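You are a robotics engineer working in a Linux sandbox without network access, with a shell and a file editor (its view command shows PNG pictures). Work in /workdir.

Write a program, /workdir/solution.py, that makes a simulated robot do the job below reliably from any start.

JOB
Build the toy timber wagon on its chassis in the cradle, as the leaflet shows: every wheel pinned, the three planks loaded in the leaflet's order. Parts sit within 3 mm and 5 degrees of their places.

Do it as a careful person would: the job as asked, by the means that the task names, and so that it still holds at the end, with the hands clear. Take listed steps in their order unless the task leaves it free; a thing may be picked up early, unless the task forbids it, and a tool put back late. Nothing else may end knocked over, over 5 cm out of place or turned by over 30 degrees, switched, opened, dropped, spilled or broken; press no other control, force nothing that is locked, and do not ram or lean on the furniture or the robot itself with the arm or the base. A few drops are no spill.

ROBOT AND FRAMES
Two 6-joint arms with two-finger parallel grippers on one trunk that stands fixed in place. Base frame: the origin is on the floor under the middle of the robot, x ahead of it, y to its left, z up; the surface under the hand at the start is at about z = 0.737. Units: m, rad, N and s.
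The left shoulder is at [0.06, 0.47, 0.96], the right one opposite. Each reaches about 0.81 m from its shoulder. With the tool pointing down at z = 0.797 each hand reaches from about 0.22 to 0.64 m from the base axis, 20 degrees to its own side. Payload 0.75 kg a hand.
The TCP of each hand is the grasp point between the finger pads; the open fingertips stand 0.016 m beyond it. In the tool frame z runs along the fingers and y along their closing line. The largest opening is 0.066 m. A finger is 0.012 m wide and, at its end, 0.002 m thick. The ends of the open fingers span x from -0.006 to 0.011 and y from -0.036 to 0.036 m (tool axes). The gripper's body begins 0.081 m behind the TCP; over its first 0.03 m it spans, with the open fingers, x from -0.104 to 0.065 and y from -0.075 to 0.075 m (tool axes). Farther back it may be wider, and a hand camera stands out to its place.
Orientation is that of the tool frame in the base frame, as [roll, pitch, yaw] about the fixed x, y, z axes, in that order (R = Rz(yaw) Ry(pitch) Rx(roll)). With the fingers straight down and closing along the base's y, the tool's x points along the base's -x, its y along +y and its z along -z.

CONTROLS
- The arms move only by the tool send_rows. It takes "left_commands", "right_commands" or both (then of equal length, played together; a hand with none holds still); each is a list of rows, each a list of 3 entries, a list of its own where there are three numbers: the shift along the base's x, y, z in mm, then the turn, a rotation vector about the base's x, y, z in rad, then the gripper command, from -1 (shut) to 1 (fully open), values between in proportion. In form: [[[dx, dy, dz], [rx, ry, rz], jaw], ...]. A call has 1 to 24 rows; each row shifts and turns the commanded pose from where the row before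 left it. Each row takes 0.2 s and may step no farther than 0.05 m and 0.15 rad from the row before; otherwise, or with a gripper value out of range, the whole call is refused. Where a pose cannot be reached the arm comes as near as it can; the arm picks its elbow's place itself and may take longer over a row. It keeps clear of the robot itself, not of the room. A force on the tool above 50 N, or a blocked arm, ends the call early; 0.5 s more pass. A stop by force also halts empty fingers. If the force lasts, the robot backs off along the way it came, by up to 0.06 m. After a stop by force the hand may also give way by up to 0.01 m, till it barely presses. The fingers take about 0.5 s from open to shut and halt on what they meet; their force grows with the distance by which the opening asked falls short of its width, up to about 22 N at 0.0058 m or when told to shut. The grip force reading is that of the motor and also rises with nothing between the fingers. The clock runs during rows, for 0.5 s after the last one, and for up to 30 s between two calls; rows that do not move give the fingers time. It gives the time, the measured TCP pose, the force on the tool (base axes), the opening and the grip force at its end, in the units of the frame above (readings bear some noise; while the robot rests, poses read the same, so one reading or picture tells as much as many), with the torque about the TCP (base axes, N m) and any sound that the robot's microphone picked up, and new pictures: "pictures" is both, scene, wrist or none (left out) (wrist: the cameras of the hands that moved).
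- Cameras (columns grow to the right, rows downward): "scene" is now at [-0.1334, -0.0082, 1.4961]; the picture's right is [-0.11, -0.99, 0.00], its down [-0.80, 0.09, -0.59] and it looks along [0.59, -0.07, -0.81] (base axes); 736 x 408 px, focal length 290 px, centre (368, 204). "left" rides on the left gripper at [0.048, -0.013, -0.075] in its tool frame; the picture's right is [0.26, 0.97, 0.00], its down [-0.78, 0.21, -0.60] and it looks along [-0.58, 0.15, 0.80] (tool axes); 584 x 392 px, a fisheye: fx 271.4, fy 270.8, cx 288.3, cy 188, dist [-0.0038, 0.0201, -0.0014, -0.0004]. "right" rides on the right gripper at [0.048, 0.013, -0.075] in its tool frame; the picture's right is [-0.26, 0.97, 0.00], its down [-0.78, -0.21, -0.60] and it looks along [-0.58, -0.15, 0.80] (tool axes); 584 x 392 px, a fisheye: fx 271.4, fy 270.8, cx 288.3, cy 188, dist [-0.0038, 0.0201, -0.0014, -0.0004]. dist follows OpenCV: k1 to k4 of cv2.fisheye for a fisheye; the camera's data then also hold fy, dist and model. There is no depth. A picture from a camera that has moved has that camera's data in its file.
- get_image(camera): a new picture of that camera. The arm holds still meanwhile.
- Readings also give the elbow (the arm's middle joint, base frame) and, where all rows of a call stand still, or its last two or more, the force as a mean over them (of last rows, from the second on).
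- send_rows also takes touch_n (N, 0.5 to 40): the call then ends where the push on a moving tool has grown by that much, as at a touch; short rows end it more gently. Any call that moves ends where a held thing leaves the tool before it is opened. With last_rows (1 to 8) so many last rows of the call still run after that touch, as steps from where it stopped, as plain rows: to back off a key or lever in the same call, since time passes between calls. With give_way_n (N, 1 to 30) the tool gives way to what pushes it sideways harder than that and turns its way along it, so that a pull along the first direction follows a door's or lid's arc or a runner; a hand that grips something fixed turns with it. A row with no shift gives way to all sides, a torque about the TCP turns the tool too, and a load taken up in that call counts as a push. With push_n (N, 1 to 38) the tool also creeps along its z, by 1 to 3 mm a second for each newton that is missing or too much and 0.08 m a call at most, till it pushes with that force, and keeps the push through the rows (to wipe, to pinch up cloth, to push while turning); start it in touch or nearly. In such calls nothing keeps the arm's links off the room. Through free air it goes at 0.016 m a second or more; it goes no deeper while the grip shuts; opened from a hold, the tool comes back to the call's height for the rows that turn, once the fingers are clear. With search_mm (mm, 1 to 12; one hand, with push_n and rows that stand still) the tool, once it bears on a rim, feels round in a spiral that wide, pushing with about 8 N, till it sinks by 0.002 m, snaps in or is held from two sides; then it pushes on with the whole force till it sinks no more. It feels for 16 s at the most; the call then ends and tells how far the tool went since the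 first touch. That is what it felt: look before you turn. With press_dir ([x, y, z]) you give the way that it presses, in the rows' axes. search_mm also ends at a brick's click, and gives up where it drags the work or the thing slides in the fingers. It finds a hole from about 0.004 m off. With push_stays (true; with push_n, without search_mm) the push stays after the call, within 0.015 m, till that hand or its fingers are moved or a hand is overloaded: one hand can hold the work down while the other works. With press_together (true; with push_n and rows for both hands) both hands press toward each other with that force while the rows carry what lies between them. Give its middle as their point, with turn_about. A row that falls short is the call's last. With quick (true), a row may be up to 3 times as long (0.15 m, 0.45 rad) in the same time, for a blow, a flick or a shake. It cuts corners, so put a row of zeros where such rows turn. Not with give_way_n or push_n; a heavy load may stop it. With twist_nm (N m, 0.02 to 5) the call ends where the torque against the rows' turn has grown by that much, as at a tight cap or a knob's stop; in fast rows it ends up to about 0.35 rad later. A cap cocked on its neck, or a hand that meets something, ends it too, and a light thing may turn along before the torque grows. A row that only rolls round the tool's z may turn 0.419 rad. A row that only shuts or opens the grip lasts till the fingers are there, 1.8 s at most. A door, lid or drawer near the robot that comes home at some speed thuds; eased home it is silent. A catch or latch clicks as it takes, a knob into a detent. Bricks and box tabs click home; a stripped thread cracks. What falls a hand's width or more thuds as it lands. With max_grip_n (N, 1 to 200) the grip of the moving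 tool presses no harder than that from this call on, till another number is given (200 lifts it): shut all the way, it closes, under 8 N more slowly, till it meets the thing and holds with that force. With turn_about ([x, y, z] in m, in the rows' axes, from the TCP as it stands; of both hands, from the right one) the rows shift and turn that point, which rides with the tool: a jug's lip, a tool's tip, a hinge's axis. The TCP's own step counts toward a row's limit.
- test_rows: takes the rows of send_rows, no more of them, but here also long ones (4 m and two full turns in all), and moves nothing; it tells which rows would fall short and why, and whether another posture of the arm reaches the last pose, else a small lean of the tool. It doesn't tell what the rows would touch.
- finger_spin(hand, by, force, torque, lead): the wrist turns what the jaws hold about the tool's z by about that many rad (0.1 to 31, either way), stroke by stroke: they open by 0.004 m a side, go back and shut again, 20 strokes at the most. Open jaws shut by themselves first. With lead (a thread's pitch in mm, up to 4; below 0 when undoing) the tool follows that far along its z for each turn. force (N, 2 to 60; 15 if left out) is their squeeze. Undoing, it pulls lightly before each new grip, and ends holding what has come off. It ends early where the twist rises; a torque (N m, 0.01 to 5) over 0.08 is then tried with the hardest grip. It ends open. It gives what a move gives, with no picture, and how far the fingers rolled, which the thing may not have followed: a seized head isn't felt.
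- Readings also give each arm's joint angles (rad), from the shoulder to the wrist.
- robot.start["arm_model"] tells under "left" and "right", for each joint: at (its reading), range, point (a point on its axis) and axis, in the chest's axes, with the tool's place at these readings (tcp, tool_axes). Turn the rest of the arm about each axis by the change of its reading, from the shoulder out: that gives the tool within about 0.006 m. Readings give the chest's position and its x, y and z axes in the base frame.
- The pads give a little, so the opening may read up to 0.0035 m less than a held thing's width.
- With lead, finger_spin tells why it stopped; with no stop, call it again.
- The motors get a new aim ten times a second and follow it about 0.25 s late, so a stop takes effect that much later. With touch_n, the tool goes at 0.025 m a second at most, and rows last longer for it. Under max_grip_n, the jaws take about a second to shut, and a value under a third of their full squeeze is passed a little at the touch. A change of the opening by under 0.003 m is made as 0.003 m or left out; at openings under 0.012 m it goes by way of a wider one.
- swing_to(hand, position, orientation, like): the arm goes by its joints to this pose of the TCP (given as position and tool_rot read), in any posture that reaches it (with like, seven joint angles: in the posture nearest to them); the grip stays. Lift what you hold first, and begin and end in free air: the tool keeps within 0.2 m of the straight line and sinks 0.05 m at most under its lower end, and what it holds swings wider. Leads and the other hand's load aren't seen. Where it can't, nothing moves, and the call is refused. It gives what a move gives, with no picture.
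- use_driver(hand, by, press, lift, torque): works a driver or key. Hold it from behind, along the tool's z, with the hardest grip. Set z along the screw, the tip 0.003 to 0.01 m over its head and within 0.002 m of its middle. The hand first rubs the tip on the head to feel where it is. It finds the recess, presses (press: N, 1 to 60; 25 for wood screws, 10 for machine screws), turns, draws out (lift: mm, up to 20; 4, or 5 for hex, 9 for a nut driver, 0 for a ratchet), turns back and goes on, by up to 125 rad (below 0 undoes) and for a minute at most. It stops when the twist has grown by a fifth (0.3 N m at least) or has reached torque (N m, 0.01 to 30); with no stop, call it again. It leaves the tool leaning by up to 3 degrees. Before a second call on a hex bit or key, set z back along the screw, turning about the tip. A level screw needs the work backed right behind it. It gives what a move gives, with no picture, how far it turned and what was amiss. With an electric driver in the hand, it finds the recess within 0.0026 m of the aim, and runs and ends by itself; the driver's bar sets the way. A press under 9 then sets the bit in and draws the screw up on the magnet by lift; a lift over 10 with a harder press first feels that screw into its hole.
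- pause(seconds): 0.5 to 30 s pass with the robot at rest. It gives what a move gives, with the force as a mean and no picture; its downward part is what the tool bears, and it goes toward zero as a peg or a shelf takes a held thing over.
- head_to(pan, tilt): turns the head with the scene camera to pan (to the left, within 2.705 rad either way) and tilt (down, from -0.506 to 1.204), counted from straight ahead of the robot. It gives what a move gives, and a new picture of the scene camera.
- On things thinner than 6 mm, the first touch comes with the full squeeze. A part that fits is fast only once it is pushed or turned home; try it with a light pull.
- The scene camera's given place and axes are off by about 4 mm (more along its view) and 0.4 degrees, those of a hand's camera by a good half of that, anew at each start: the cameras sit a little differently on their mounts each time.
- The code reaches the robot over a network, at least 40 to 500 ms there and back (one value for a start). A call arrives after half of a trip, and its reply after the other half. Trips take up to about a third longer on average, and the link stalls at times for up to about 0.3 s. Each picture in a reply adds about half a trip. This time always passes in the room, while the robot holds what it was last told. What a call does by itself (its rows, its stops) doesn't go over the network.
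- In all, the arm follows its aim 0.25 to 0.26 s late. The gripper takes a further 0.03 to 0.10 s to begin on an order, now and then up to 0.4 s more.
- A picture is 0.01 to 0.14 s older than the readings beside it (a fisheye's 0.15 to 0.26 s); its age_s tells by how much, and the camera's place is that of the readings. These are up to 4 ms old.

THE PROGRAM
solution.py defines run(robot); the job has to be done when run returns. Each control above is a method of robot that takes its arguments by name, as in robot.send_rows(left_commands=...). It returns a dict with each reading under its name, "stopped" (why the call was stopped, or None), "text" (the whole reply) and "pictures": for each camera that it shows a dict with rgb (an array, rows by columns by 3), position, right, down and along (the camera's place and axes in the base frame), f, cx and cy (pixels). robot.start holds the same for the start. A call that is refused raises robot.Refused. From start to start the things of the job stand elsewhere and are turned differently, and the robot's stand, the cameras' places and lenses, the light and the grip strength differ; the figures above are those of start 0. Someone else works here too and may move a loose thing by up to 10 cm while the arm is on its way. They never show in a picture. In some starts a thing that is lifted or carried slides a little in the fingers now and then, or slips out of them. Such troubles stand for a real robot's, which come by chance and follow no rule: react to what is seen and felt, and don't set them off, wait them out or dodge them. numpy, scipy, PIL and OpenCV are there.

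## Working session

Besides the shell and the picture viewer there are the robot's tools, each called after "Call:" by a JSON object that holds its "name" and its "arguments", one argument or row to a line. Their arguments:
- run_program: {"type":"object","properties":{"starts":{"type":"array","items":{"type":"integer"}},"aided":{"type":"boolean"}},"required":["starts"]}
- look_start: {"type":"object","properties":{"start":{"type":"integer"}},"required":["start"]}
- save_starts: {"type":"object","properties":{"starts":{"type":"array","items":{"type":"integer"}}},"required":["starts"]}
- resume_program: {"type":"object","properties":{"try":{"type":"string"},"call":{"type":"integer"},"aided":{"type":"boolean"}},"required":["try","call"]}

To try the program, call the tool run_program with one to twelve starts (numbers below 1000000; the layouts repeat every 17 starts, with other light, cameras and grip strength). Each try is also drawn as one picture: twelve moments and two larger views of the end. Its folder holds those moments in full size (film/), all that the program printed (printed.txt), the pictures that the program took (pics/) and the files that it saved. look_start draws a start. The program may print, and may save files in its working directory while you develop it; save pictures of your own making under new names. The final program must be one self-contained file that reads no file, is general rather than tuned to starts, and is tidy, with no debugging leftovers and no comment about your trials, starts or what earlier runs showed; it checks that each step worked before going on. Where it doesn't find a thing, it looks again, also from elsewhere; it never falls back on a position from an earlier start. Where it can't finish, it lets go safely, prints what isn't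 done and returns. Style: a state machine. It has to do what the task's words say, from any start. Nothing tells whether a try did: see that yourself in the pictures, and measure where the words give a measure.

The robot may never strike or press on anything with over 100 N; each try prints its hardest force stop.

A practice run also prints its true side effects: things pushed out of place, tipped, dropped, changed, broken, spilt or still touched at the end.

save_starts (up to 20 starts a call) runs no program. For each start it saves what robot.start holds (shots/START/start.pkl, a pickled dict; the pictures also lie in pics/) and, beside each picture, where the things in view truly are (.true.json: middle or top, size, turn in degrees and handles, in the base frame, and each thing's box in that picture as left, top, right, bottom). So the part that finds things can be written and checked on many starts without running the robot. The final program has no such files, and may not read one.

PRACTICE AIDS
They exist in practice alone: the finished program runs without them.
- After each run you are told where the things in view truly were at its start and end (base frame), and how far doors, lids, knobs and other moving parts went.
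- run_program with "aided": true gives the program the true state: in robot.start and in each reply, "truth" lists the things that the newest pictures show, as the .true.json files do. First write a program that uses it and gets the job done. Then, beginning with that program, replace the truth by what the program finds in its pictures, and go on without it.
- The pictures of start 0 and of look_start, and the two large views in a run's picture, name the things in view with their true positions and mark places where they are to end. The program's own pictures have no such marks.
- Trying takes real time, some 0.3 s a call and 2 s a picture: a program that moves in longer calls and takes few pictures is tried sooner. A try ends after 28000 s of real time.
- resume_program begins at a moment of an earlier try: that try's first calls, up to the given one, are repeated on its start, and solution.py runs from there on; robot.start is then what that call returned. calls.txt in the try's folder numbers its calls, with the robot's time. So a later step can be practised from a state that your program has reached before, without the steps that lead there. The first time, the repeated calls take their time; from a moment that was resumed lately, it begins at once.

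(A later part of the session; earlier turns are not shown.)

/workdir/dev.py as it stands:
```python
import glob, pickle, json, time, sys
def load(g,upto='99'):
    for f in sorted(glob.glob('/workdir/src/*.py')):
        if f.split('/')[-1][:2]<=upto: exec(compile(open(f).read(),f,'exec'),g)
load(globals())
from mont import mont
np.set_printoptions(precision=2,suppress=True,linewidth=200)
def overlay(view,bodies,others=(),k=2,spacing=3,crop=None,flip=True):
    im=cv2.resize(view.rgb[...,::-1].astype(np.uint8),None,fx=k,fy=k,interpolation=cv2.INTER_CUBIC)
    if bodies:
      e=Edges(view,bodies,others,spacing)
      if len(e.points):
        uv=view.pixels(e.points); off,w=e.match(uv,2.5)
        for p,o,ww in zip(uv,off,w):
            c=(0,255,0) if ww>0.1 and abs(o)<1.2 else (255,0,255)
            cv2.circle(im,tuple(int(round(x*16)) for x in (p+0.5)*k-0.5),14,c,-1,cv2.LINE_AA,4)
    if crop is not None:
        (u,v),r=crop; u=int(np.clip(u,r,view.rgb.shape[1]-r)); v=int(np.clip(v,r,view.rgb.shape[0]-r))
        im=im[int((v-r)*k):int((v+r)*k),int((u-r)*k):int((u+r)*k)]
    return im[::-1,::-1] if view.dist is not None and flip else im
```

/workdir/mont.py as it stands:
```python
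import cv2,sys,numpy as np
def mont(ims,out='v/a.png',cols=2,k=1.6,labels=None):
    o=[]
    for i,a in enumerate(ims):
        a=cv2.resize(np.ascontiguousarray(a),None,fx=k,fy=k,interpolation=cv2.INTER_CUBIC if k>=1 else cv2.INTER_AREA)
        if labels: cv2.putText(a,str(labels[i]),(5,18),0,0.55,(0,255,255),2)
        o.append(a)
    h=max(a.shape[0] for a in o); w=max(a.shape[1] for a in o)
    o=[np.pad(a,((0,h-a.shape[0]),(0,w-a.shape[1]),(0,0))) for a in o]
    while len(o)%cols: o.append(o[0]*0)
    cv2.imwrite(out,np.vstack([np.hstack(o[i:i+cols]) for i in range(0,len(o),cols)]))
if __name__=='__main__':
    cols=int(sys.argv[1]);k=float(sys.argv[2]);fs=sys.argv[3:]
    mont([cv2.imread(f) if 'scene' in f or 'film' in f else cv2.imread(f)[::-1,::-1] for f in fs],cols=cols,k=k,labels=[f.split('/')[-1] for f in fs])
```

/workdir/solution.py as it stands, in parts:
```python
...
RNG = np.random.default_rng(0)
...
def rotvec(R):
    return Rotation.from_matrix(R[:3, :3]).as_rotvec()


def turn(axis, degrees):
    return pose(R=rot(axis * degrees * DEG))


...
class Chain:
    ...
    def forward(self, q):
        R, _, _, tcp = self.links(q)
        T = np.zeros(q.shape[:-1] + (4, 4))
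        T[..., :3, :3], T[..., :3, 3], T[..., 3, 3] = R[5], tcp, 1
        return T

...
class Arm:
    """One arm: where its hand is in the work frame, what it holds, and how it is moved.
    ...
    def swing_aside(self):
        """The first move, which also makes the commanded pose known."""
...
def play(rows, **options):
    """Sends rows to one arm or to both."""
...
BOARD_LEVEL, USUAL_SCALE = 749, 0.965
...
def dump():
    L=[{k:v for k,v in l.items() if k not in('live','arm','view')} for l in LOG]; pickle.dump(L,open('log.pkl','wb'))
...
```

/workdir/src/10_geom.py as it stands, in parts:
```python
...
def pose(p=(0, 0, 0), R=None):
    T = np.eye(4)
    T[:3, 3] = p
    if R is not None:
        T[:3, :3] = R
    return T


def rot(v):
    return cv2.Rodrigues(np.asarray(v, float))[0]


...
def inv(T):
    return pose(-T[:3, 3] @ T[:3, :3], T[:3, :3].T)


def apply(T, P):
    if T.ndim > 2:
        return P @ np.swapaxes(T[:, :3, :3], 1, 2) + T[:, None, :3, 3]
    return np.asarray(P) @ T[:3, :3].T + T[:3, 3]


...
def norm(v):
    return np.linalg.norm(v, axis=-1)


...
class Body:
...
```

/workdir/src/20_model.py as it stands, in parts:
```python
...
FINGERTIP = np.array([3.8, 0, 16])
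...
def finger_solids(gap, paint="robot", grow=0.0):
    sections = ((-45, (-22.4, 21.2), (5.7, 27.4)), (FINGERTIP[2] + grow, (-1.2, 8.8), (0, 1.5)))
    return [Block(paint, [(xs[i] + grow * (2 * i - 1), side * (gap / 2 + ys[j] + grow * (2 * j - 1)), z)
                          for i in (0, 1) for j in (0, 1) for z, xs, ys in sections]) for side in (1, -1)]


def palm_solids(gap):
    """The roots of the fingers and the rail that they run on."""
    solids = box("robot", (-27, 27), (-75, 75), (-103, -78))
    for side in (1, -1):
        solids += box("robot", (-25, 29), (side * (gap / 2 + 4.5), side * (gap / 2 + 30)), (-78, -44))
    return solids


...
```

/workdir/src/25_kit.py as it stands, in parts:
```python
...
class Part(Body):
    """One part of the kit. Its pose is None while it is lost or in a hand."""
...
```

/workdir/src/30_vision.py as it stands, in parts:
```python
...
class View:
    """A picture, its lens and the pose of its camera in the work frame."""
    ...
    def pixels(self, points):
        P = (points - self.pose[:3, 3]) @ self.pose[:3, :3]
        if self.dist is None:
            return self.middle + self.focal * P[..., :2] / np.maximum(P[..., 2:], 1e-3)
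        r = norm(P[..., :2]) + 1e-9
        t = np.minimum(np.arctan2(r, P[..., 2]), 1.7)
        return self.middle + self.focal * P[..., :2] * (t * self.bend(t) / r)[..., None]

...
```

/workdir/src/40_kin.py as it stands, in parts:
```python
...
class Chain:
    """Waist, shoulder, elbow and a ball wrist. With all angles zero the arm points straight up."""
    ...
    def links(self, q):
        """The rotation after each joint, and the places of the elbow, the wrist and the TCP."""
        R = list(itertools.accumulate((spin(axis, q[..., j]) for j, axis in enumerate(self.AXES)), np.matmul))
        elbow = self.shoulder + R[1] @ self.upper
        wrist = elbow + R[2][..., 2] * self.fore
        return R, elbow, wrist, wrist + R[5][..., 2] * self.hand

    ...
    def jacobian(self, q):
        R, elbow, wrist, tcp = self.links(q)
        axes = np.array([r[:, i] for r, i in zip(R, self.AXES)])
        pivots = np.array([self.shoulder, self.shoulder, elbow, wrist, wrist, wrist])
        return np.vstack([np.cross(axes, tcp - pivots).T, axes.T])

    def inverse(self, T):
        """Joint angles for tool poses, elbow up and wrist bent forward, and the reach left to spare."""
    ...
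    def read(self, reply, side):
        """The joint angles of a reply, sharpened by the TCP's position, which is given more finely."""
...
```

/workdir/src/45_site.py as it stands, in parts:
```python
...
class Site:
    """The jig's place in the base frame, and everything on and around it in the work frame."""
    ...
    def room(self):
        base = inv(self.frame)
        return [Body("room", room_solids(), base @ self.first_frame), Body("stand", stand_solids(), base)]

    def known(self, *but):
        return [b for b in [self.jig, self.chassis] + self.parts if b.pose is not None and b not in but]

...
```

```bash
cd /workdir; ls runs/010_start6 | head -30; cut -c1-210 runs/010_start6/dev.txt | head -110
```

```text
calls.txt
ck
ck0041.pkl
ck0063.pkl
ck0088.pkl
ck0120.pkl
dev.txt
film
film.png
log.pkl
pics
printed.txt
solution.py
0 == find_jig clock 0 cpu 0
3 == take_stock clock 4 cpu 2
41 truth linchpin [ -66.9 -131.5    5.2] 0.95
41 truth linchpin [-124.2 -360.1    5.2] 0.82
41 truth linchpin [-170.2  -80.5    5.4] 0.90
41 truth linchpin [ 120.7 -138.3    5.1] 0.89
41 truth bolster [-117.5 -108.1    9.8] 0.92
41 truth bolster [-63.5 132.    9.8] 0.96
41 == choose clock 131 cpu 9
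41 == pick clock 131 cpu 10
41    linchpin [ -66.9 -131.5    5.2] -> None right cost 0.21 grip 27 open 48 toolz [ -0.1  -0.  -10. ]
44    sight 0.83/461 0.95/91 fix [-1.   1.1 -0. ] d [ 0.8 -1.7 -0.1] [ 0.1 -0.3  1. ] rel [ 2.7 -2.4 47. ] F [-3.  -2.9  0.4] true-seen [ 5.1 -0.1 -1.5] tilt 90
46    sight 0.83/356 1.00/109 fix [-0.5  0.7  0.3] d [-0.6  1.3  0.4] [ 0.  -0.2  0.4] rel [-0.4 -0.1 14.1] F [0.5 0.4 1.2] true-seen [ 5.1  0.  -1.7] tilt 90
48    sight 0.73/233 0.98/126 fix [-0.5  0.8  0.1] d [ 0.1 -0.2 -0.2] [ 0.1 -0.2  0.2] rel [ 1.4 -1.2 -0.4] F [-2.8 -2.1  0.7] true-seen [ 5.   0.2 -1.9] tilt 90
50    sight 0.75/245 0.88/109 fix [-0.7  1.   0.2] d [-0.6  1.3  1. ] [-1.4  2.7  0.7] rel [-3.8 -0.8 -2.4] F [1.2 1.6 1.8] true-seen [ 4.9  0.5 -2.4] tilt 90
52    sight 0.82/257 0.99/122 fix [-0.6  0.9  0.2] d [ 0.5 -1.1 -0.8] [-0.   0.7 -1.1] rel [-0.9 -0.8  0.8] F [-3.  -2.4  0.3] true-seen [ 4.8 -0.1 -1.5] tilt 90
55    watch 0.80/238 0.95/78 fix [-0.5  0.8  0.1] inhand [-1.   0.   1.  -0.3 -0.3  0.3] gap 34.5 F [-0.2 -0.2 -1.7]
55 == put_aside clock 162 cpu 11
57    watch 0.77/407 0.99/89 fix [-0.6  0.8  0.9] inhand [-1.7 -0.2  2.3 -0.4 -0.3  0.4] gap 34.5 F [-2.  -2.2  0.6]
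59    watch 0.71/351 1.00/90 fix [-0.8  0.8  0.9] inhand [-1.8 -0.3  2.5 -0.4 -0.4  0.4] gap 34.5 F [-1.9 -2.   1.1]
63    sight 0.77/404 0.99/104 fix [-0.5  0.7  0.9] d [-0.  -0.4 -0.9] [-0.5  1.7  0.3] rel [ 4.   0.1 26.8] F [-0.  -0.3 -1.4] true-seen [ 4.9  0.3 -0.7] tilt 90
63 == choose clock 180 cpu 12
63 == pick clock 180 cpu 13
63    bolster [-63.5 132.    9.8] -> None left cost 0.25 grip 1 open 34 toolz [  0.  -0. -10.]
68    sight 0.84/488 0.73/169 fix [ 0.1  0.5 -0.1] d [0.2 0.8 0. ] [-0.1 -0.1  0.3] rel [ 0.   1.9 54. ] F [-1.8  2.   0.2] true-seen [ 4.6  0.1 -1.2] tilt 0
70    sight 0.87/405 0.90/244 fix [ 0.1  0.4 -0.1] d [ 0.2 -0.3 -0.1] [ 0.1  0.1 -0.3] rel [-2.  -0.3 20.7] F [ 0.3 -0.5  0.6] true-seen [ 4.5  0.  -0.9] tilt 0
72    sight 0.79/253 0.97/271 fix [ 0.3  0.5 -0.3] d [-0.3 -0.3  0.1] [ 0.1  0.1 -0.2] rel [ 1.5  0.7 -0.5] F [-1.2  1.3  1. ] true-seen [ 4.4 -0.1 -0.7] tilt 0
74    sight 0.77/226 0.94/270 fix [-0.2  1.  -0.7] d [0.1 0.1 0. ] [-0.  0.  0.] rel [ 0.4 -0.2 -2.7] F [ 1.6 -1.5 -0.4] true-seen [ 4.4 -0.1 -0.8] tilt 0
76    sight 0.79/230 0.94/270 fix [ 0.2  0.6 -0.4] d [-0.  0.  0.] [ 0. -0. -0.] rel [ 0.4 -0.2 -2.7] F [ 1.4 -0.9 -1.1] true-seen [ 4.4 -0.1 -0.7] tilt 0
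79    watch 0.83/326 0.91/219 fix [ 0.1  0.4 -0.2] inhand [ 0.4 -0.  -2.9  0.  -0.   0.1] gap 20.0 F [ 0.2 -0.1 -1.3]
79 == put_aside clock 221 cpu 15
82    watch 0.87/402 0.99/233 fix [-0.1 -0.2 -0.1] inhand [ 0.4  0.  -2.8  0.4 -0.2  0.2] gap 20.0 F [-1.6  2.7  0.1]
84    watch 0.92/293 0.94/222 fix [-0.  -0.  -0.5] inhand [ 0.4  0.  -2.8  0.5 -0.2  0.2] gap 20.0 F [ 0.6 -0.3  0.7]
88    sight 0.88/396 0.85/218 fix [-0.4 -0.4 -0.4] d [0.1 0.2 0.5] [0.2 0.7 0.3] rel [-4.   4.4 22.3] F [ 0.   0.2 -1.7] true-seen [ 5.3 -0.4 -1. ] tilt 0
88 == choose clock 241 cpu 15
88 == pick clock 241 cpu 16
88    small wheel [-96.5 197.8  28.9] -> front right wheel left cost 0.65 grip 0 open 27 toolz [-4.4 -0.  -9. ]
90    sight 0.95/521 0.87/129 fix [-0.3 -0.1 -0. ] d [ 0.2 -0.  -0.1] [-0.2  0.1  0.2] rel [-26.3  -1.2  51.2] F [-2.2  1.4  0.3] true-seen [ 5.1 -0.2 -1.2] tilt 90
92    sight 0.91/414 0.85/150 fix [-0.2  0.1 -0.2] d [-0.5  0.   0.1] [ 0.1 -0.1  0. ] rel [-8.4 -1.4 19.2] F [0.1 0.3 0.5] true-seen [ 5.  -0.1 -1.2] tilt 90
94    sight 0.90/357 0.89/154 fix [ 0.1  0.2 -0.4] d [ 0.5  0.  -0.3] [-0.1 -0.   0.1] rel [0.9 0.1 0.8] F [-0.   0.1  0.7] true-seen [ 5.1 -0.1 -1.3] tilt 90
97    watch 0.97/338 0.90/123 fix [-0.1  0.3 -0.2] inhand [ 0.6  0.   0.4 -1.   1.9 -0. ] gap 12.5 F [ 0.3 -0.2 -1.7]
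97 == carry clock 261 cpu 17
101    watch 0.83/538 0.87/115 fix [ 0.4 -0.4 -0.4] inhand [ 0.4 -0.1  1.8 -0.8  1.6  0.9] gap 12.5 F [-0.8  5.3  1.3]
101 == insert clock 280 cpu 17
103    watch 0.85/451 0.84/72 fix [ 0.7 -0.3 -0.4] inhand [ 0.2 -0.1  1.9 -0.7  1.3  1.2] gap 12.5 F [-0.1  0.4  0.5]
103       off [-1.2  0.9 46.8  0.1 -0.5  0.1] depth 44.9 0.96/181
105    watch 0.86/447 0.80/69 fix [ 0.5 -0.5 -0.3] inhand [ 0.2 -0.1  1.6 -0.6  1.3  0.9] gap 12.2 F [-1.2  4.7  1.3]
105       off [-2.1  1.  44.9  0.1  0.3 -0.2] depth 44.9 0.98/181
107    watch 0.85/447 0.86/95 fix [ 0.7 -0.5 -0.7] inhand [ 0.3 -0.1  1.9 -0.6  1.4  1. ] gap 12.2 F [-1.1  4.7  1.1]
107       off [-0.7  1.3 45.9  0.3 -0.1 -0.1] depth 44.9 0.97/190
109    watch 0.85/448 0.79/88 fix [ 0.5 -0.4 -0.3] inhand [ 0.3 -0.1  1.5 -0.5  1.4  0.7] gap 12.2 F [-0.6  1.7  0.5]
109       off [-0.8  1.5 45.2  0.1  0.1 -0. ] depth 44.9 0.94/183
111    watch 0.85/447 0.84/94 fix [ 0.5 -0.4 -0.3] inhand [ 0.3 -0.1  1.8 -0.5  1.5  0.8] gap 12.2 F [-1.5  3.9  0.7]
111       off [-0.6  1.3 45.1  0.5 -0.1 -0. ] depth 44.9 0.93/181
113    watch 0.85/449 0.84/94 fix [ 0.5 -0.4 -0.3] inhand [ 0.2 -0.   1.6 -0.4  1.5  0.6] gap 12.2 F [-1.  4.  1.]
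113       off [-0.8  1.4 45.2  0.3 -0.1 -0.1] depth 44.9 0.94/184
115    watch 0.78/401 0.80/94 fix [ 0.6 -0.2 -0.5] inhand [ 0.3 -0.1  1.6 -0.4  1.6  0.7] gap 12.2 F [ 2.  -5.1 -0.5]
115       off [-0.3 -0.7 41.  -0.2 -0.5  0.3] depth 44.9 0.95/157
117    watch 0.72/323 0.78/110 fix [ 0.6 -0.3 -0.2] inhand [ 0.3  0.   2.8 -0.1  1.9  1. ] gap 12.2 F [ 0.7 -5.4  0.1]
117       off [ 1.9 -2.9  0.6  0.8 -0.6  0. ] depth 44.9 0.37/47
117 == release clock 305 cpu 20
120    sight 0.77/359 0.68/134 fix [ 0.8 -0.2 -0.2] d [-0.6 -0.   0.3] [-0.9  0.1  2.5] rel [20.6 -2.7 12.1] F [ 0.8 -3.8 -1.9] true-seen [ 3.2  0.5 -0.3] tilt 90
120 == choose clock 312 cpu 20
120 == pick clock 312 cpu 21
120    small wheel [ -96.5 -197.8   28.9] -> front left wheel right cost 1.48 grip 0 open 27 toolz [-3.1 -0.  -9.5]
126    sight 0.87/480 0.85/134 fix [ 0.3  0.  -0.2] d [-0.5  0.  -0.8] [-0.2 -0.1  0.2] rel [-16.   -1.1  54.1] F [-2.8 -1.9  0.5] true-seen [ 5.5  0.5 -1.2] tilt 90
128    sight 0.81/425 0.86/142 fix [ 0.4 -0.1 -0.2] d [ 0.3 -0.   0.5] [ 0.1 -0.   0. ] rel [-6.9  2.3 16.1] F [ 0.3 -0.4  0.6] true-seen [ 5.4  0.6 -1.2] tilt 90
130    sight 0.80/433 0.85/138 fix [ 0.3  0.1 -0.2] d [-0.  0. -0.] [0.  0.1 0. ] rel [-7.   0.6 19.5] F [-3.2 -1.9  0.3] true-seen [ 5.4  0.5 -1.3] tilt 90
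132    sight 0.83/423 0.86/148 fix [ 0.   0.1 -0.2] d [-0.1  0.   0.1] [-0.   0.1 -0.2] rel [-0.2  0.1  0.1] F [0.5 0.3 0.7] true-seen [ 5.4  0.4 -1.1] tilt 90
135    watch 0.79/358 0.91/140 fix [ 0.4  0.  -0.4] inhand [-0.2  0.2  0.1 -0.1 -0.6 -0.5] gap 12.2 F [ 0.2  0.1 -1.7]
135 == carry clock 355 cpu 22
140    watch 0.84/671 0.89/120 fix [-0.2 -0.5  0.8] inhand [-0.1  0.   0.4  0.4 -0.5 -0. ] gap 12.2 F [0.9 0.9 0.9]
140 == insert clock 375 cpu 22
140 Traceback (most recent call last):
  File "solution.py", line 1655, in run
    try: B.run()
         ~~~~~^^
  File "solution.py", line 1476, in run
    self.state = self.state()
                 ~~~~~~~~~~^^
  File "solution.py", line 1590, in g
    r=f(*a,**k)
  File "solution.py", line 1542, in insert
    self.fitting.align()
    ~~~~~~~~~~~~~~~~~~^^
  File "solution.py", line 1437, in align
    self.arm.move(self.tool(self.seat.depth + 2.5), pace=4)
    ~~~~~~~~~~~~~^^^^^^^^^^^^^^^^^^^^^^^^^^^^^^^^^^^^^^^^^^
  File "solution.py", line 898, in move
    self.follow(self.straight(goals, pace), free, push)
                ~~~~~~~~~~~~~^^^^^^^^^^^^^
  File "solution.py", line 894, in straight
    raise Setback(f"the {self.side} arm cannot go straight there")
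<run_path>.Setback: the right arm cannot go straight there
```

```bash
cd /workdir && cat exp/e4.py; cut -c1-170 runs/008_start12/printed.txt | head -50; sed -n '100,104p' runs/010_start6/calls.txt | cut -c1-300
```

```text
import pickle
DOWN=np.diag([-1.,1,-1,1])
def tool(p,az,tilt,roll=0): return pose(p)@turn(Z,az)@turn(Y,-tilt)@DOWN@turn(Z,roll)
class E:
    def __init__(s,robot):
        s.r=robot; s.last=robot.start; s.jaw={'left':1,'right':1}
        s.ch={h:Chain(robot.start['arm_model'][h],robot.start['chest position']) for h in s.jaw}
        s.cmd={h:s.ch[h].read(s.last,h) for h in s.jaw}; s.log=[dict(tag='start',rep=robot.start)]
    def go(s,h,q,tag='',jaw=None,still=0,**kw):
        c=s.ch[h]; q0=s.cmd[h]
        if np.shape(q)==(4,4): q=c.inverse(q)[0]
        if jaw is not None: s.jaw[h]=jaw
        n=int(max(norm(c.forward(q)[:3,3]-c.forward(q0)[:3,3])/30,norm(q-q0)/0.08))+1
        Ts=c.forward(np.vstack([np.linspace(q0,q,n+1),q+(0,0,0,0,0,0.028),q]))
        rows=[[(b[:3,3]-a[:3,3]).tolist(),rotvec(b[:3,:3]@a[:3,:3].T).tolist(),s.jaw[h]] for a,b in zip(Ts,Ts[1:])]+[[[0,0,0],[0,0,0],s.jaw[h]]]*still
        while len(rows)>24: s.r.send_rows(**{h+'_commands':rows[:24]}); rows=rows[24:]
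        s.last=s.r.send_rows(**{h+'_commands':rows},**kw); s.cmd[h]=q
        s.log.append(dict(tag=tag,hand=h,cmd=q,q=c.read(s.last,h),rep=s.last))
        if s.last['stopped']: print(tag,s.last['stopped'])
    def pic(s,h,tag):
        r=s.r.get_image(camera=h); s.log.append(dict(tag=tag,hand=h,cmd=s.cmd[h],q=s.ch[h].read(s.last,h),rep=dict(s.last,pictures=r['pictures'])))

def run(robot):
    e=E(robot)
    try:
        e.go('left',tool((300,400,1000),-30,0)); h='right'
        T=tool((500,-100,900),40,20); r=robot.swing_to(hand=h,position=(T[:3,3]/1000).tolist(),orientation=Rotation.from_matrix(T[:3,:3]).as_euler('xyz').tolist())
        e.cmd[h]=e.ch[h].inverse(T)[0]
        e.go(h,e.cmd[h]-0.06,'back'); e.go(h,e.cmd[h]+0.05,'fwd',still=2)
        for _ in range(3): e.go(h,e.cmd[h],'still',still=2)
        for j in range(6):
            for k in range(8): e.go(h,e.cmd[h]+np.eye(6)[j]*(0.0015 if j<3 else 0.003),'j%d'%j,still=2)
        for k in range(10):
            T=e.ch[h].forward(e.cmd[h]); e.go(h,pose((0,0,-0.7))@T,'down',still=2)
    finally: pickle.dump(e.log,open('log.pkl','wb'))
100 280.4 s send_rows
101 280.8 s get_image
102 283.7 s send_rows
103 284.2 s get_image
104 286.4 s send_rows
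```

```bash
cd /workdir && grep -v "sight" runs/010_start4/dev.txt | sed -n '9,50p' | cut -c1-170
```

```text
40 == choose clock 113 cpu 9
40 == pick clock 113 cpu 10
40    small wheel [ -98.7 -202.3   29.6] -> front right wheel right cost 0.89 grip 0 open 27 toolz [-6.7 -0.  -7.4]
54    watch 0.73/215 0.89/130 fix [-0.3 -0.4 -0.6] inhand [ 0.3  0.  -1.2 -0.7  1.  -0.1] gap 13.2 F [ 2.   1.1 -1.4]
54 == carry clock 135 cpu 11
58    watch 0.81/541 0.73/116 fix [-0.2 -0.3  0.6] inhand [ 0.1 -0.9  3.4 -1.  -0.1  0. ] gap 13.2 F [-0.  -1.8  0.6]
58 == insert clock 150 cpu 12
60    watch 0.78/297 0.65/96 fix [-0.1 -0.4  0.6] inhand [-0.2 -1.2  5.7 -1.3 -0.8 -0.4] gap 13.2 F [ 0.1 -1.7  1. ]
60       off [ 2.7 -1.5 47.2 -0.   0.4  0.5] depth 45.9 0.91/155
62    watch 0.78/295 0.72/103 fix [-0.2 -0.4  0.7] inhand [-0.4 -1.7  7.6 -1.9 -0.9 -0.4] gap 13.2 F [ 0.2  1.6 -1.9]
62       off [ 0.4 -2.8 49.8  0.2  0.6 -0.1] depth 45.9 0.92/158
64    watch 0.77/298 0.70/99 fix [-0.2 -0.5  0.3] inhand [-0.4 -1.8  6.9 -2.1 -0.7 -0.2] gap 13.2 F [ 0.1 -0.8 -1.6]
64       off [-0.9 -0.7 48.3  0.  -0.2 -0.4] depth 45.9 0.90/163
66    watch 0.76/302 0.81/115 fix [-0.1 -0.   0.6] inhand [-0.5 -1.9  7.4 -2.3 -0.5  0.1] gap 13.2 F [ 0.1  1.2 -0.7]
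66       off [-1.1  0.1 47.5  0.5  0.2 -0.4] depth 45.9 0.89/166
68    watch 0.77/295 0.76/108 fix [-0.3 -0.1  0.7] inhand [-0.6 -2.   7.7 -2.4 -0.7  0. ] gap 13.2 F [-0.3 -1.5  1.1]
68       off [-0.4 -1.3 49.   0.2  0.3 -0. ] depth 45.9 0.90/155
70    watch 0.78/295 0.75/106 fix [-0.4 -0.2  0.6] inhand [-0.5 -2.   7.4 -2.3 -0.7  0. ] gap 13.2 F [-0.  -1.6  0.9]
70       off [-0.8 -1.4 49.   0.1  0.2 -0.1] depth 45.9 0.88/151
72    watch 0.77/281 0.76/107 fix [-0.3 -0.8  0.5] inhand [-0.5 -2.   7.8 -2.3 -0.9 -0.2] gap 13.2 F [-1.4 -6.3  2.3]
72       off [ 0.6 -3.  47.7 -0.6 -0.7  0.1] depth 45.9 0.92/141
74    watch 0.77/278 0.74/105 fix [ 0.  -0.5  0.5] inhand [-0.6 -2.   7.8 -2.3 -0.8  0. ] gap 13.2 F [ 0.4  1.8 -1.8]
74       off [-0.6 -3.3 50.  -0.3 -0.1  0.1] depth 45.9 0.91/140
76    watch 0.77/286 0.73/103 fix [-0.  -0.7  0.5] inhand [-0.6 -2.   7.9 -2.3 -1.  -0.1] gap 13.2 F [-0.6  1.4 -2. ]
76       off [ 0.7 -2.7 49.6 -0.5  0.   0.1] depth 45.9 0.93/146
78    watch 0.78/284 0.74/105 fix [-0.2 -0.5  0.5] inhand [-0.6 -2.2  8.4 -2.3 -0.9  0.1] gap 13.2 F [ 0.2  1.2 -1.7]
78       off [ 0.7 -3.7 50.3 -0.2 -0.1 -0.1] depth 45.9 0.92/138
80    watch 0.80/285 0.73/97 fix [-0.2 -0.8  0.6] inhand [-0.6 -2.1  7.9 -2.3 -0.5  0.3] gap 13.2 F [ 0.3 -0.8 -1.5]
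80       off [-2.1 -4.5 50.5 -0.6 -0.1 -0.8] depth 45.9 0.93/143
82    watch 0.78/299 0.79/112 fix [ 0.  -0.7  0.4] inhand [-0.5 -2.   7.5 -2.2 -0.5  0.1] gap 13.2 F [-0.4 -1.4 -0.8]
82       off [-0.9 -0.1 47.6  0.1 -0.3  0. ] depth 45.9 0.91/163
84    watch 0.75/271 0.79/113 fix [-0.2 -0.8  0.7] inhand [-0.5 -2.   7.6 -2.2 -0.6  0.1] gap 13.2 F [-2.1 -7.4  2.3]
84       off [ 1.3 -2.5 47.7 -0.9 -1.1  0.1] depth 45.9 0.90/141
86    watch 0.78/273 0.74/100 fix [-0.1 -0.6  0.5] inhand [-0.4 -1.8  6.9 -2.1 -0.5 -0. ] gap 13.2 F [ 0.1  1.7 -1.9]
86       off [-1.4 -3.9 48.3 -0.4 -0.1  0.2] depth 45.9 0.93/131
88    watch 0.77/280 0.70/100 fix [-0.1 -0.6  0.5] inhand [-0.4 -1.7  7.8 -2.  -1.2 -0.6] gap 13.2 F [-0.2  2.  -2.5]
88       off [ 0.3 -3.7 48.9 -0.9  0.1  0.6] depth 45.9 0.88/133
90    watch 0.78/282 0.66/79 fix [ 0.2 -0.7  0.5] inhand [-0.2 -1.6  7.8 -1.9 -1.1 -0.8] gap 13.2 F [ 0.2  1.4 -2.2]
90       off [-0.8 -4.8 51.5 -0.9 -0.2 -0.4] depth 45.9 0.90/142
92    watch 0.78/290 0.70/101 fix [ 0.1 -0.8  0.5] inhand [-0.4 -1.7  7.6 -1.9 -1.1 -0.5] gap 13.2 F [ 0.4  1.7 -1.9]
92       off [-0.3 -3.5 50.5 -0.4  0.1 -0.1] depth 45.9 0.91/148
94    watch 0.78/291 0.69/99 fix [-0.2 -0.7  0.5] inhand [-0.3 -1.6  8.  -1.8 -1.3 -0.8] gap 13.2 F [-0.3 -0.8 -1.6]
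```

```bash
cd /workdir && cat > lg.py <<'E'
from dev import *
class Log:
    def __init__(s,d):
        s.d=d if '/' in d else 'runs/'+d; s.L=pickle.load(open(s.d+'/log.pkl','rb'))
        for h in ('left','right'):
            F=sorted(glob.glob(f'{s.d}/pics/*_{h}.png'),key=lambda f:int(f.split('/')[-1].split('_')[0])); own=[l for l in s.L if l['side']==h]
            for l,f in zip(own,F[1:]): l['file']=f
        s.by={l['n']:l for l in s.L}
    def get(s,n):
        l=s.by[n]; p=json.load(open(l['file'][:-3]+'json')); p['rgb']=cv2.imread(l['file'])[...,::-1]; v=View(p); v.pose=l['pose']
        site=Site(l['frame'],l['scale']); site.chassis.pose=l['chassis']; site.first_frame=l.get('first',l['frame'])
        for p,P in zip(site.parts,l['parts']): p.pose=P
        v.riders=[Body("hand", finger_solids(l['gap'], grow=0.3) + palm_solids(l['gap']), inv(l['mount']))]
        held=None
        if l['held'] is not None: held=Part(site.parts[l['held']].kind,v.pose@inv(l['mount'])@l['in_hand'])
        return l,v,site,held
    def show(s,n,k=2,r=None,raw=False,at=None):
        l,v,site,held=s.get(n); c=v.pixels(apply(v.pose@inv(l['mount']),FINGERTIP+5*Z) if at is None else np.array(at,float))
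        return overlay(v,[] if raw else site.known()+([held] if held else []),site.room(),k=k,crop=r and (c,r))
if __name__=='__main__':
    # lg.py run cols k radius n...   (n with r suffix = raw)
    g=Log(sys.argv[1]); N=sys.argv[5:]
    mont([g.show(int(n.rstrip('r')),float(sys.argv[3]),int(sys.argv[4]) or None,n.endswith('r')) for n in N],cols=int(sys.argv[2]),k=1,labels=N)
E
python3 lg.py 010_start4 3 2.2 130 54 58 64 54r 58r 64r
```

```text
(no output)
```

View /workdir/v/a.png

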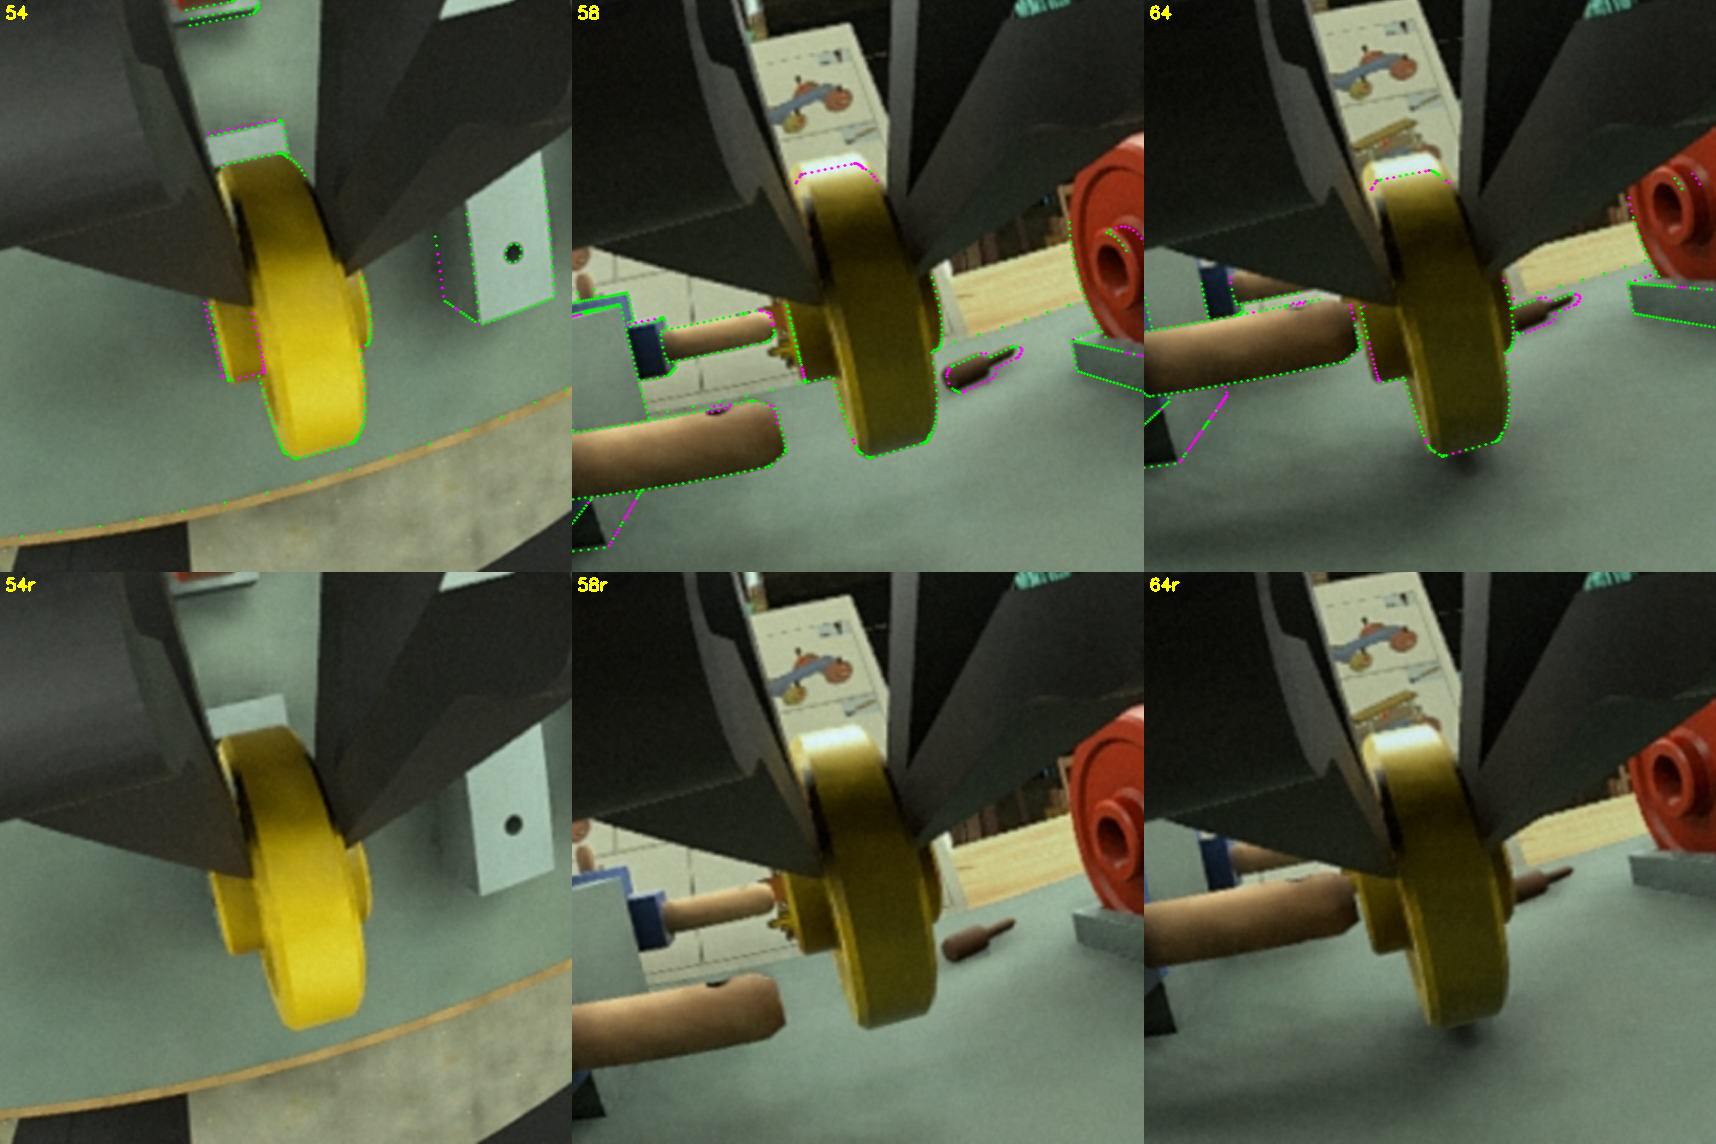

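```bash
cd /workdir && cat > t14.py <<'E'
from dev import *
L=pickle.load(open('runs/008_start12/log.pkl','rb')); r0=L[0]['rep']; h='right'; c=Chain(r0['arm_model'][h],r0['chest position'])
np.set_printoptions(precision=1)
Kp=np.array([55,240,220,50,90,25])
for l in L[2:]:
    r=l['rep']; J=c.jacobian(l['q']); w=np.r_[np.array(r.get(h+'_mean force',r[h+'_ft_force']))/1000,r[h+'_wrist_torque']]
    tau=J.T@w
    print('%-5s'%l['tag'],(l['cmd']-l['q'])*1000,(l['q']-L[3]['q'])*1000,(-tau/Kp*1000)[:3],'clk',r['clock'])
print(r['text'])
E
python3 t14.py | cut -c1-150 | sed -n '1,40p;54,100p'
```

```text
back  [ -3.5 -35.6 -13.2  -2.2  -4.1  -1.3] [-43.4 -25.3 -37.5 -49.1 -49.6 -54.8] [-3.3  0.1  0.1] clk 8.2
fwd   [  3.  -10.8  -0.6  -1.4  -3.8  -6.1] [0. 0. 0. 0. 0. 0.] [-1.   3.1  2.4] clk 10.4
still [  2.9 -10.6  -3.9   4.9  -2.3 -12. ] [ 0.1 -0.3  3.3 -6.2 -1.4  5.9] [2.7 2.7 1.8] clk 12.2
still [  3.1 -11.8  -4.6  -0.4  -6.7  -0.1] [-0.   1.   4.  -0.9  3.  -6. ] [ 2.3  1.3 -0. ] clk 14.1
still [  3.  -11.9  -5.4  -1.6  -2.8  -0.7] [ 0.1  1.1  4.8  0.2 -1.  -5.4] [1.7 1.8 2.1] clk 15.9
j0    [  4.  -12.2  -8.3  -1.5  -0.5  -0. ] [ 0.5  1.3  7.7  0.1 -3.3 -6.1] [ 2.7  0.1 -0.4] clk 17.8
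j0    [  4.6 -12.2  -8.3  -0.6  -1.8  -7.5] [ 1.4  1.4  7.6 -0.8 -2.   1.4] [ 1.4  0.1 -1. ] clk 19.6
j0    [  5.8 -12.8  -7.8  -1.7  -0.5  -4.4] [ 1.8  2.   7.2  0.3 -3.2 -1.7] [ 6.5 -0.3 -1.2] clk 21.4
j0    [  5.  -12.7  -8.1   0.2  -0.7 -11. ] [ 4.   1.9  7.4 -1.6 -3.1  4.8] [-2.5  0.5 -0.7] clk 23.3
j0    [  5.9 -12.9  -8.    0.   -2.5  -0.1] [ 4.6  2.   7.4 -1.4 -1.3 -6. ] [ 4.6 -0.3 -1.5] clk 25.1
j0    [  5.1 -12.   -8.7  -2.   -3.1   0.9] [ 7.   1.2  8.   0.6 -0.7 -7. ] [ 3.9  0.6 -0.6] clk 27.0
j0    [  4.9 -12.1  -8.2  -0.6  -7.   -2.7] [ 8.6  1.2  7.5 -0.8  3.2 -3.4] [ 3.8 -0.3 -3.2] clk 28.8
j0    [  2.7 -12.4  -8.5   3.1  -4.8  -4.7] [12.4  1.6  7.9 -4.5  1.  -1.4] [ 3.   1.1 -0.7] clk 30.7
j1    [  2.8 -11.   -8.5  -1.5  -4.8  -3.3] [12.3  1.6  7.8  0.1  1.  -2.8] [ 0.8  0.1 -2.3] clk 32.5
j1    [ 3.3 -9.5 -8.2  0.2 -0.1 -5.5] [11.8  1.7  7.6 -1.6 -3.7 -0.6] [-2.9  1.2  0.4] clk 34.3
j1    [ 3.1 -8.6 -8.4 -0.7 -0.4 -3.4] [12.   2.3  7.8 -0.7 -3.4 -2.7] [ 4.2  0.5 -0. ] clk 36.2
j1    [  2.5 -11.9  -8.8   2.9  -2.6  -7.2] [12.6  7.   8.2 -4.2 -1.2  1.1] [ 4.3 -0.8 -3.3] clk 38.0
j1    [  2.8 -11.7  -8.3  -1.6  -2.5  -4.2] [12.2  8.4  7.6  0.3 -1.3 -2. ] [ 1.2  1.2 -0. ] clk 39.9
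j1    [  2.8 -10.2  -8.4   1.   -0.5  -2.1] [12.3  8.4  7.8 -2.4 -3.3 -4. ] [0.5 0.7 0.8] clk 41.7
j1    [  2.6 -10.6  -9.8   1.7   2.4  -8.8] [12.4 10.3  9.2 -3.1 -6.1  2.6] [1.  1.2 0.8] clk 43.6
j1    [  2.9 -10.6 -10.2   1.6  -4.7  -9.5] [12.2 11.8  9.6 -3.   1.   3.4] [-0.5  1.1 -1.2] clk 45.4
j2    [  2.9 -10.1  -9.1   1.3  -0.1  -7.5] [12.1 11.3  9.9 -2.7 -3.7  1.3] [ 1.6  0.5 -0.7] clk 47.2
j2    [  2.7 -10.5 -10.   -0.6   3.1  -7. ] [12.3 11.7 12.4 -0.8 -6.8  0.9] [6.6 1.4 1.6] clk 49.1
j2    [  3.1 -10.3  -8.9  -3.3  -4.4   1.3] [12.  11.5 12.7  2.   0.7 -7.5] [2.7 1.4 0.6] clk 50.9
j2    [ 2.6 -9.6 -8.2  1.6 -3.3 -6.2] [12.4 10.8 13.6 -3.  -0.4  0.1] [-0.5  1.2  1. ] clk 52.8
j2    [ 2.7 -9.6 -8.5  0.2 -1.3 -5.8] [12.4 10.8 15.3 -1.5 -2.5 -0.3] [0.1 1.1 1.5] clk 54.6
j2    [  2.6 -10.6  -8.2   1.4  -2.8  -5.2] [12.4 11.7 16.6 -2.8 -1.  -0.9] [0.3 0.6 0.4] clk 56.4
j2    [  2.4 -10.5 -10.    2.9   2.3  -7.3] [12.7 11.7 19.9 -4.3 -6.1  1.1] [1.  0.7 1.3] clk 58.3
j2    [  2.5 -10.   -8.6   0.2  -3.   -5.8] [12.5 11.2 20.  -1.5 -0.8 -0.3] [0.1 1.  0.2] clk 60.1
j3    [  2.5 -10.1  -8.6   2.8   0.8  -8.6] [12.5 11.3 20.  -1.1 -4.5  2.5] [1.6 1.8 1.8] clk 62.0
j3    [  2.6 -10.3  -8.5   3.3  -4.9  -9.7] [12.4 11.4 19.9  1.3  1.1  3.6] [ 1.9  0.5 -1.2] clk 63.8
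j3    [  2.6  -9.9  -8.6   5.2  -1.1 -10.9] [12.5 11.1 20.   2.4 -2.7  4.8] [-1.4  0.9  0.1] clk 65.6
j3    [  2.9 -10.4  -8.1  -0.   -5.7 -11.1] [12.2 11.5 19.5 10.7  1.9  5. ] [-0.6  0.3 -1.6] clk 67.5
j3    [  2.7 -10.4  -8.3   2.9  -7.8 -11.2] [12.3 11.6 19.6 10.7  4.   5.1] [-0.9 -0.3 -2.2] clk 69.3
j3    [  2.7 -10.   -8.4   0.9  -2.7  -6.7] [12.3 11.2 19.8 15.7 -1.1  0.6] [1.8 0.8 0.2] clk 71.1
j3    [  2.3 -10.9  -8.6  -1.6  -4.6  -3.7] [12.7 12.1 20.  21.2  0.8 -2.4] [ 0.6  0.9 -0.5] clk 73.0
j3    [  2.3 -11.   -8.5   1.1  -7.9  -6.6] [12.7 12.2 19.8 21.5  4.1  0.5] [ 2.  -0.7 -2.3] clk 74.8
j4    [  2.7 -11.9  -8.6  -0.3 -12.1  -6. ] [12.4 13.1 19.9 22.9 11.3 -0.1] [ 2.4 -0.5 -3.9] clk 76.7
j4    [  2.3 -11.7  -8.9   3.1  -7.2 -11.1] [12.7 12.9 20.3 19.6  9.5  5. ] [ 5.1  0.4 -1.8] clk 78.5
j4    [  2.8 -11.9  -8.7  -0.8   0.9  -0.4] [12.2 13.1 20.  23.4  4.4 -5.7] [-0.6  1.   0.4] clk 80.4
down  [  2.9 -12.2  -7.   -0.4  -4.   -1.5] [12.1 14.1 19.5 23.1 22.4 19.4] [-1.   0.3 -0. ] clk 106.1
down  [  2.7 -11.5  -6.7   0.7  -1.8  -4.9] [12.4 14.2 20.2 21.9 18.3 22.7] [-0.5  1.4  0.6] clk 108.0
down  [  2.6 -10.8  -5.3  -2.7  -6.9  -0.5] [12.4 14.2 20.  25.4 21.6 18.3] [ 2.1  1.6 -0.2] clk 109.8
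down  [  2.6 -10.6  -7.   -3.1  -2.5   0.1] [12.4 14.8 22.7 25.8 15.3 17.6] [0.6 0.7 1. ] clk 111.6
down  [ 2.5 -9.8 -6.  -0.7 -4.  -4.6] [12.6 14.8 22.8 23.5 15.  22.3] [-0.3  1.9  1.4] clk 113.5
down  [  2.9 -11.9  -5.9  -0.2  -9.3  -5.6] [12.2 17.7 23.7 23.  18.5 23.3] [ 0.4  0.1 -2. ] clk 115.3
down  [  2.7 -11.5  -4.9   3.1  -4.  -11.5] [12.3 18.1 23.8 19.7 11.3 29.2] [0.8 0.9 0.6] clk 117.2
down  [  2.8 -10.6  -5.6  -1.1  -3.9   2.5] [12.2 17.9 25.6 23.9  9.4 15.1] [5.2 1.1 0.5] clk 119.0
down  [  2.9  -9.9  -4.1   0.   -6.8 -10. ] [12.1 18.1 25.1 22.8 10.4 27.6] [2.6 1.  0.8] clk 120.8
down  [  2.8 -10.4  -5.8  -2.2  -4.6   2.8] [12.3 19.3 27.9 25.   6.4 14.8] [1.6 0.8 0.2] clk 122.7
clock: 122.7
left_position: [0.3, 0.3983, 1.004]
left_tool_rot: [-3.124, 0.0, 2.613]
left_ft_force: [2.3, -1.2, -1.1]
left_mean force: [1.45, -0.52, 0.07]
left_wrist_torque: [-0.01, 0.02, -0.04]
left_finger_gap: 0.0661
left_gripper_force: 0.0
left_joint angles: [0.278, -0.335, 0.0, 2.105, 0.017, 1.377, -0.257]
left_elbow: [0.019, 0.4818, 1.2628]
right_position: [0.4935, -0.1026, 0.882]
right_tool_rot: [3.122, 0.311, -2.466]
right_ft_force: [-0.7, 0.0, 1.3]
right_mean force: [-0.19, -0.22, 0.34]
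right_wrist_torque: [0.0, -0.02, -0.06]
right_finger_gap: 0.0661
right_gripper_force: 0.0
right_joint angles: [0.698, 0.623, 0.0, 1.276, 0.016, 0.932, 0.012]
right_elbow: [0.2311, -0.326, 1.1689]
right joints allow a turn about the tool's z of: [2.967, -2.967]
chest position: [-0.0001, 0.0001, 0.96]
chest axes: [[1.0, 0.0, 0.0], [0.0, 1.0, 0.0], [0.0, 0.0, 1.0]]
head pan, tilt: [0.188, 0.82]
```

```bash
cd /workdir && cat > t15.py <<'E'
from dev import *
np.set_printoptions(precision=2)
rows=[]
for n in (0,5,9,13):
    D=pickle.load(open(f'data/sv/start{n}/log.pkl','rb')); r0=D['LOG'][0][2]
    for h in ('left','right'):
        c=Chain(r0['arm_model'][h],r0['chest position']); T=None; way=np.zeros(6)
        for name,kw,rep in D['LOG'][1:]:
            if name=='swing_to' and kw['hand']==h: T=pose(np.array(kw['position'])*1000,Rotation.from_euler('xyz',kw['orientation']).as_matrix()); qc=c.inverse(T)[0]; st=qc.copy()
            if name=='send_rows' and h+'_commands' in kw:
                fr=np.array([4,12,4,2,3,3])*1e-3
                for s,t,j in kw[h+'_commands']:
                    T=pose(T[:3,3]+s,rot(t)@T[:3,:3]); qc=c.inverse(T)[0]; st=np.clip(st,qc-fr,qc+fr)
                way=(qc-st)/fr
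                if norm(np.array(kw[h+'_commands'][-2][0]))==0:
                    q=c.read(rep,h); R,e,w,t=c.links(q); ax=np.array([r[:,i] for r,i in zip(R,c.AXES)]); pv=np.array([c.shoulder,c.shoulder,e,w,w,w])
                    F=np.array([np.cross(ax,p-pv)[:,2]*(np.arange(6)<k) for p,k in ((e,2),(w,3),(t,6),(w+R[5][:,0]*100,6))]).T/1000
                    rows.append((n,h,(qc-q)*1000,way,F))
for j in range(6):
    y=np.array([r[2][j] for r in rows]); w=np.array([r[3][j] for r in rows]); F=np.array([r[4][j] for r in rows]); ok=abs(w)>0.9
    A=np.c_[F,w]; x=np.linalg.lstsq(A[ok],y[ok],rcond=1e-6)[0]; G=F@x[:4]; A2=np.c_[A,w*abs(G)]; x2=np.linalg.lstsq(A2[ok],y[ok],rcond=1e-6)[0]
    print(j,ok.sum(),x,'rms %.2f'%(A@x-y)[ok].std(),x2,'rms %.2f'%(A2@x2-y)[ok].std(),'G',G.min().round(),G.max().round())
    if j<3:
      for n in (0,5,9,13):
        for h in ('left','right'):
            m=ok&np.array([r[:2]==(n,h) for r in rows]); B=np.c_[F@x2[:4],A2[:,4:]@x2[4:]][m]; k=np.linalg.lstsq(B,y[m],rcond=1e-6)[0]; print('   ',n,h[0],k,'%.1f'%(B@k-y[m]).std(),end='')
      print()
print(c.hand,c.fore,c.upper)
E
python3 t15.py
```

```text
0 56 [0.   0.   0.   0.   6.05] rms 1.87 [0.   0.   0.   0.   6.05 0.  ] rms 1.87 G 0.0 0.0
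    0 l [0.   1.09] 1.9    0 r [0.   1.14] 1.7    5 l [0.   0.92] 2.0    5 r [0.   0.76] 1.1    9 l [0.   1.11] 1.4    9 r [0.   0.91] 1.7    13 l [0.   0.99] 1.3    13 r [0.   1.07] 0.7
1 56 [ 58.19  70.02  -9.43 -51.74  11.46] rms 2.79 [ -7.17 -14.09  38.49  24.92   1.28   0.6 ] rms 2.12 G -24.0 -6.0
    0 l [1.   0.89] 1.5    0 r [1.06 1.04] 1.9    5 l [1.04 0.97] 1.7    5 r [0.95 1.06] 2.5    9 l [1.   1.04] 1.7    9 r [0.99 1.06] 1.0    13 l [1.05 0.81] 1.5    13 r [0.95 1.08] 1.3
2 56 [ 0.   38.94 -2.77 -2.71  7.73] rms 3.51 [  0.    52.47   3.73 -28.48  22.57  -1.51] rms 3.40 G -10.0 -7.0
    0 l [0.93 0.8 ] 2.8    0 r [0.83 0.89] 2.4    5 l [1.08 0.98] 1.7    5 r [1.13 0.97] 4.5    9 l [0.96 1.14] 2.4    9 r [1.06 0.98] 2.9    13 l [0.84 0.99] 3.2    13 r [1.23 1.39] 3.0
3 56 [ 0.    0.   63.32  8.85  2.61] rms 2.20 [ 0.    0.   53.1   7.05  2.56  0.17] rms 2.20 G -5.0 6.0
4 56 [  0.     0.    15.52 -11.13   1.42] rms 3.00 [ 0.    0.   -4.3   0.21  2.83 -2.51] rms 2.90 G -1.0 1.0
5 56 [  0.     0.     0.   -91.1    4.64] rms 2.82 [  0.     0.    -0.   134.79   4.13   2.67] rms 2.76 G -4.0 4.0
199.75779467693215 299.9473620448167 [ 59.57   0.   300.03]
```

```bash
cd /workdir && cat > exp/e6.py <<'E'

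import pickle
def run(robot):
    site=Site(pose((500,0,BOARD_LEVEL)),USUAL_SCALE); arms=[Arm(robot,h,site) for h in ('right','left')]; L=[]
    for a in arms: a.swing_aside()
    def go(Q,n,still,tag):
        rows={}
        for a,q in zip(arms,Q):
            Ts=a.chain.forward(np.linspace(a.command,q,n+1)); a.last=(a.command,a.q); a.command=q
            rows[a]=[[(y[:3,3]-x[:3,3]).tolist(),rotvec(y[:3,:3]@x[:3,:3].T).tolist(),1] for x,y in zip(Ts,Ts[1:])]+a.still(still)
        play(rows)
        for a in arms: L.append(dict(side=a.side,tag=tag,n=n,still=still,c0=a.last[0],q0=a.last[1],c=a.command,q=a.q,F=a.force,tq=a.reply[a.side+'_wrist_torque'],clock=a.reply['clock']))
    try:
        for r,tilt,lean,roll in ((330,0,0,0),(400,-25,20,40),(450,20,-30,-60),(520,0,30,90),(560,40,0,120),(600,10,-25,0),(650,30,35,-90),(700,45,0,0),(730,55,10,30),(620,55,-20,0),(280,-30,0,0)):
            Q=[]
            for a in arms:
                q=a.chain.inverse(pose((60+r,470*a.sign,900))@turn(Y,180-tilt)@turn(X,lean*a.sign)@turn(Z,roll*a.sign))[0]; Q.append(q)
            go(Q,int(max(norm(q-a.command) for a,q in zip(arms,Q))/0.07)+2,1,'far')
            sg=RNG.choice([-1,1],(2,6))
            for k,(n,still) in enumerate(((3,0),(3,0),(8,0),(3,2),(8,1))):
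                sg=-sg; go([q+s*np.array([12,30,18,10,10,12])*1e-3 for q,s in zip(Q,sg)],n,still,'move')
                if k in(1,2): go([a.command for a in arms],0,1,'wait')
    finally: pickle.dump((L,{k:v for k,v in robot.start.items() if k!='pictures'}),open('log.pkl','wb'))
E
cat src/*.py exp/e6.py > solution.py
```

```text
(no output)
```

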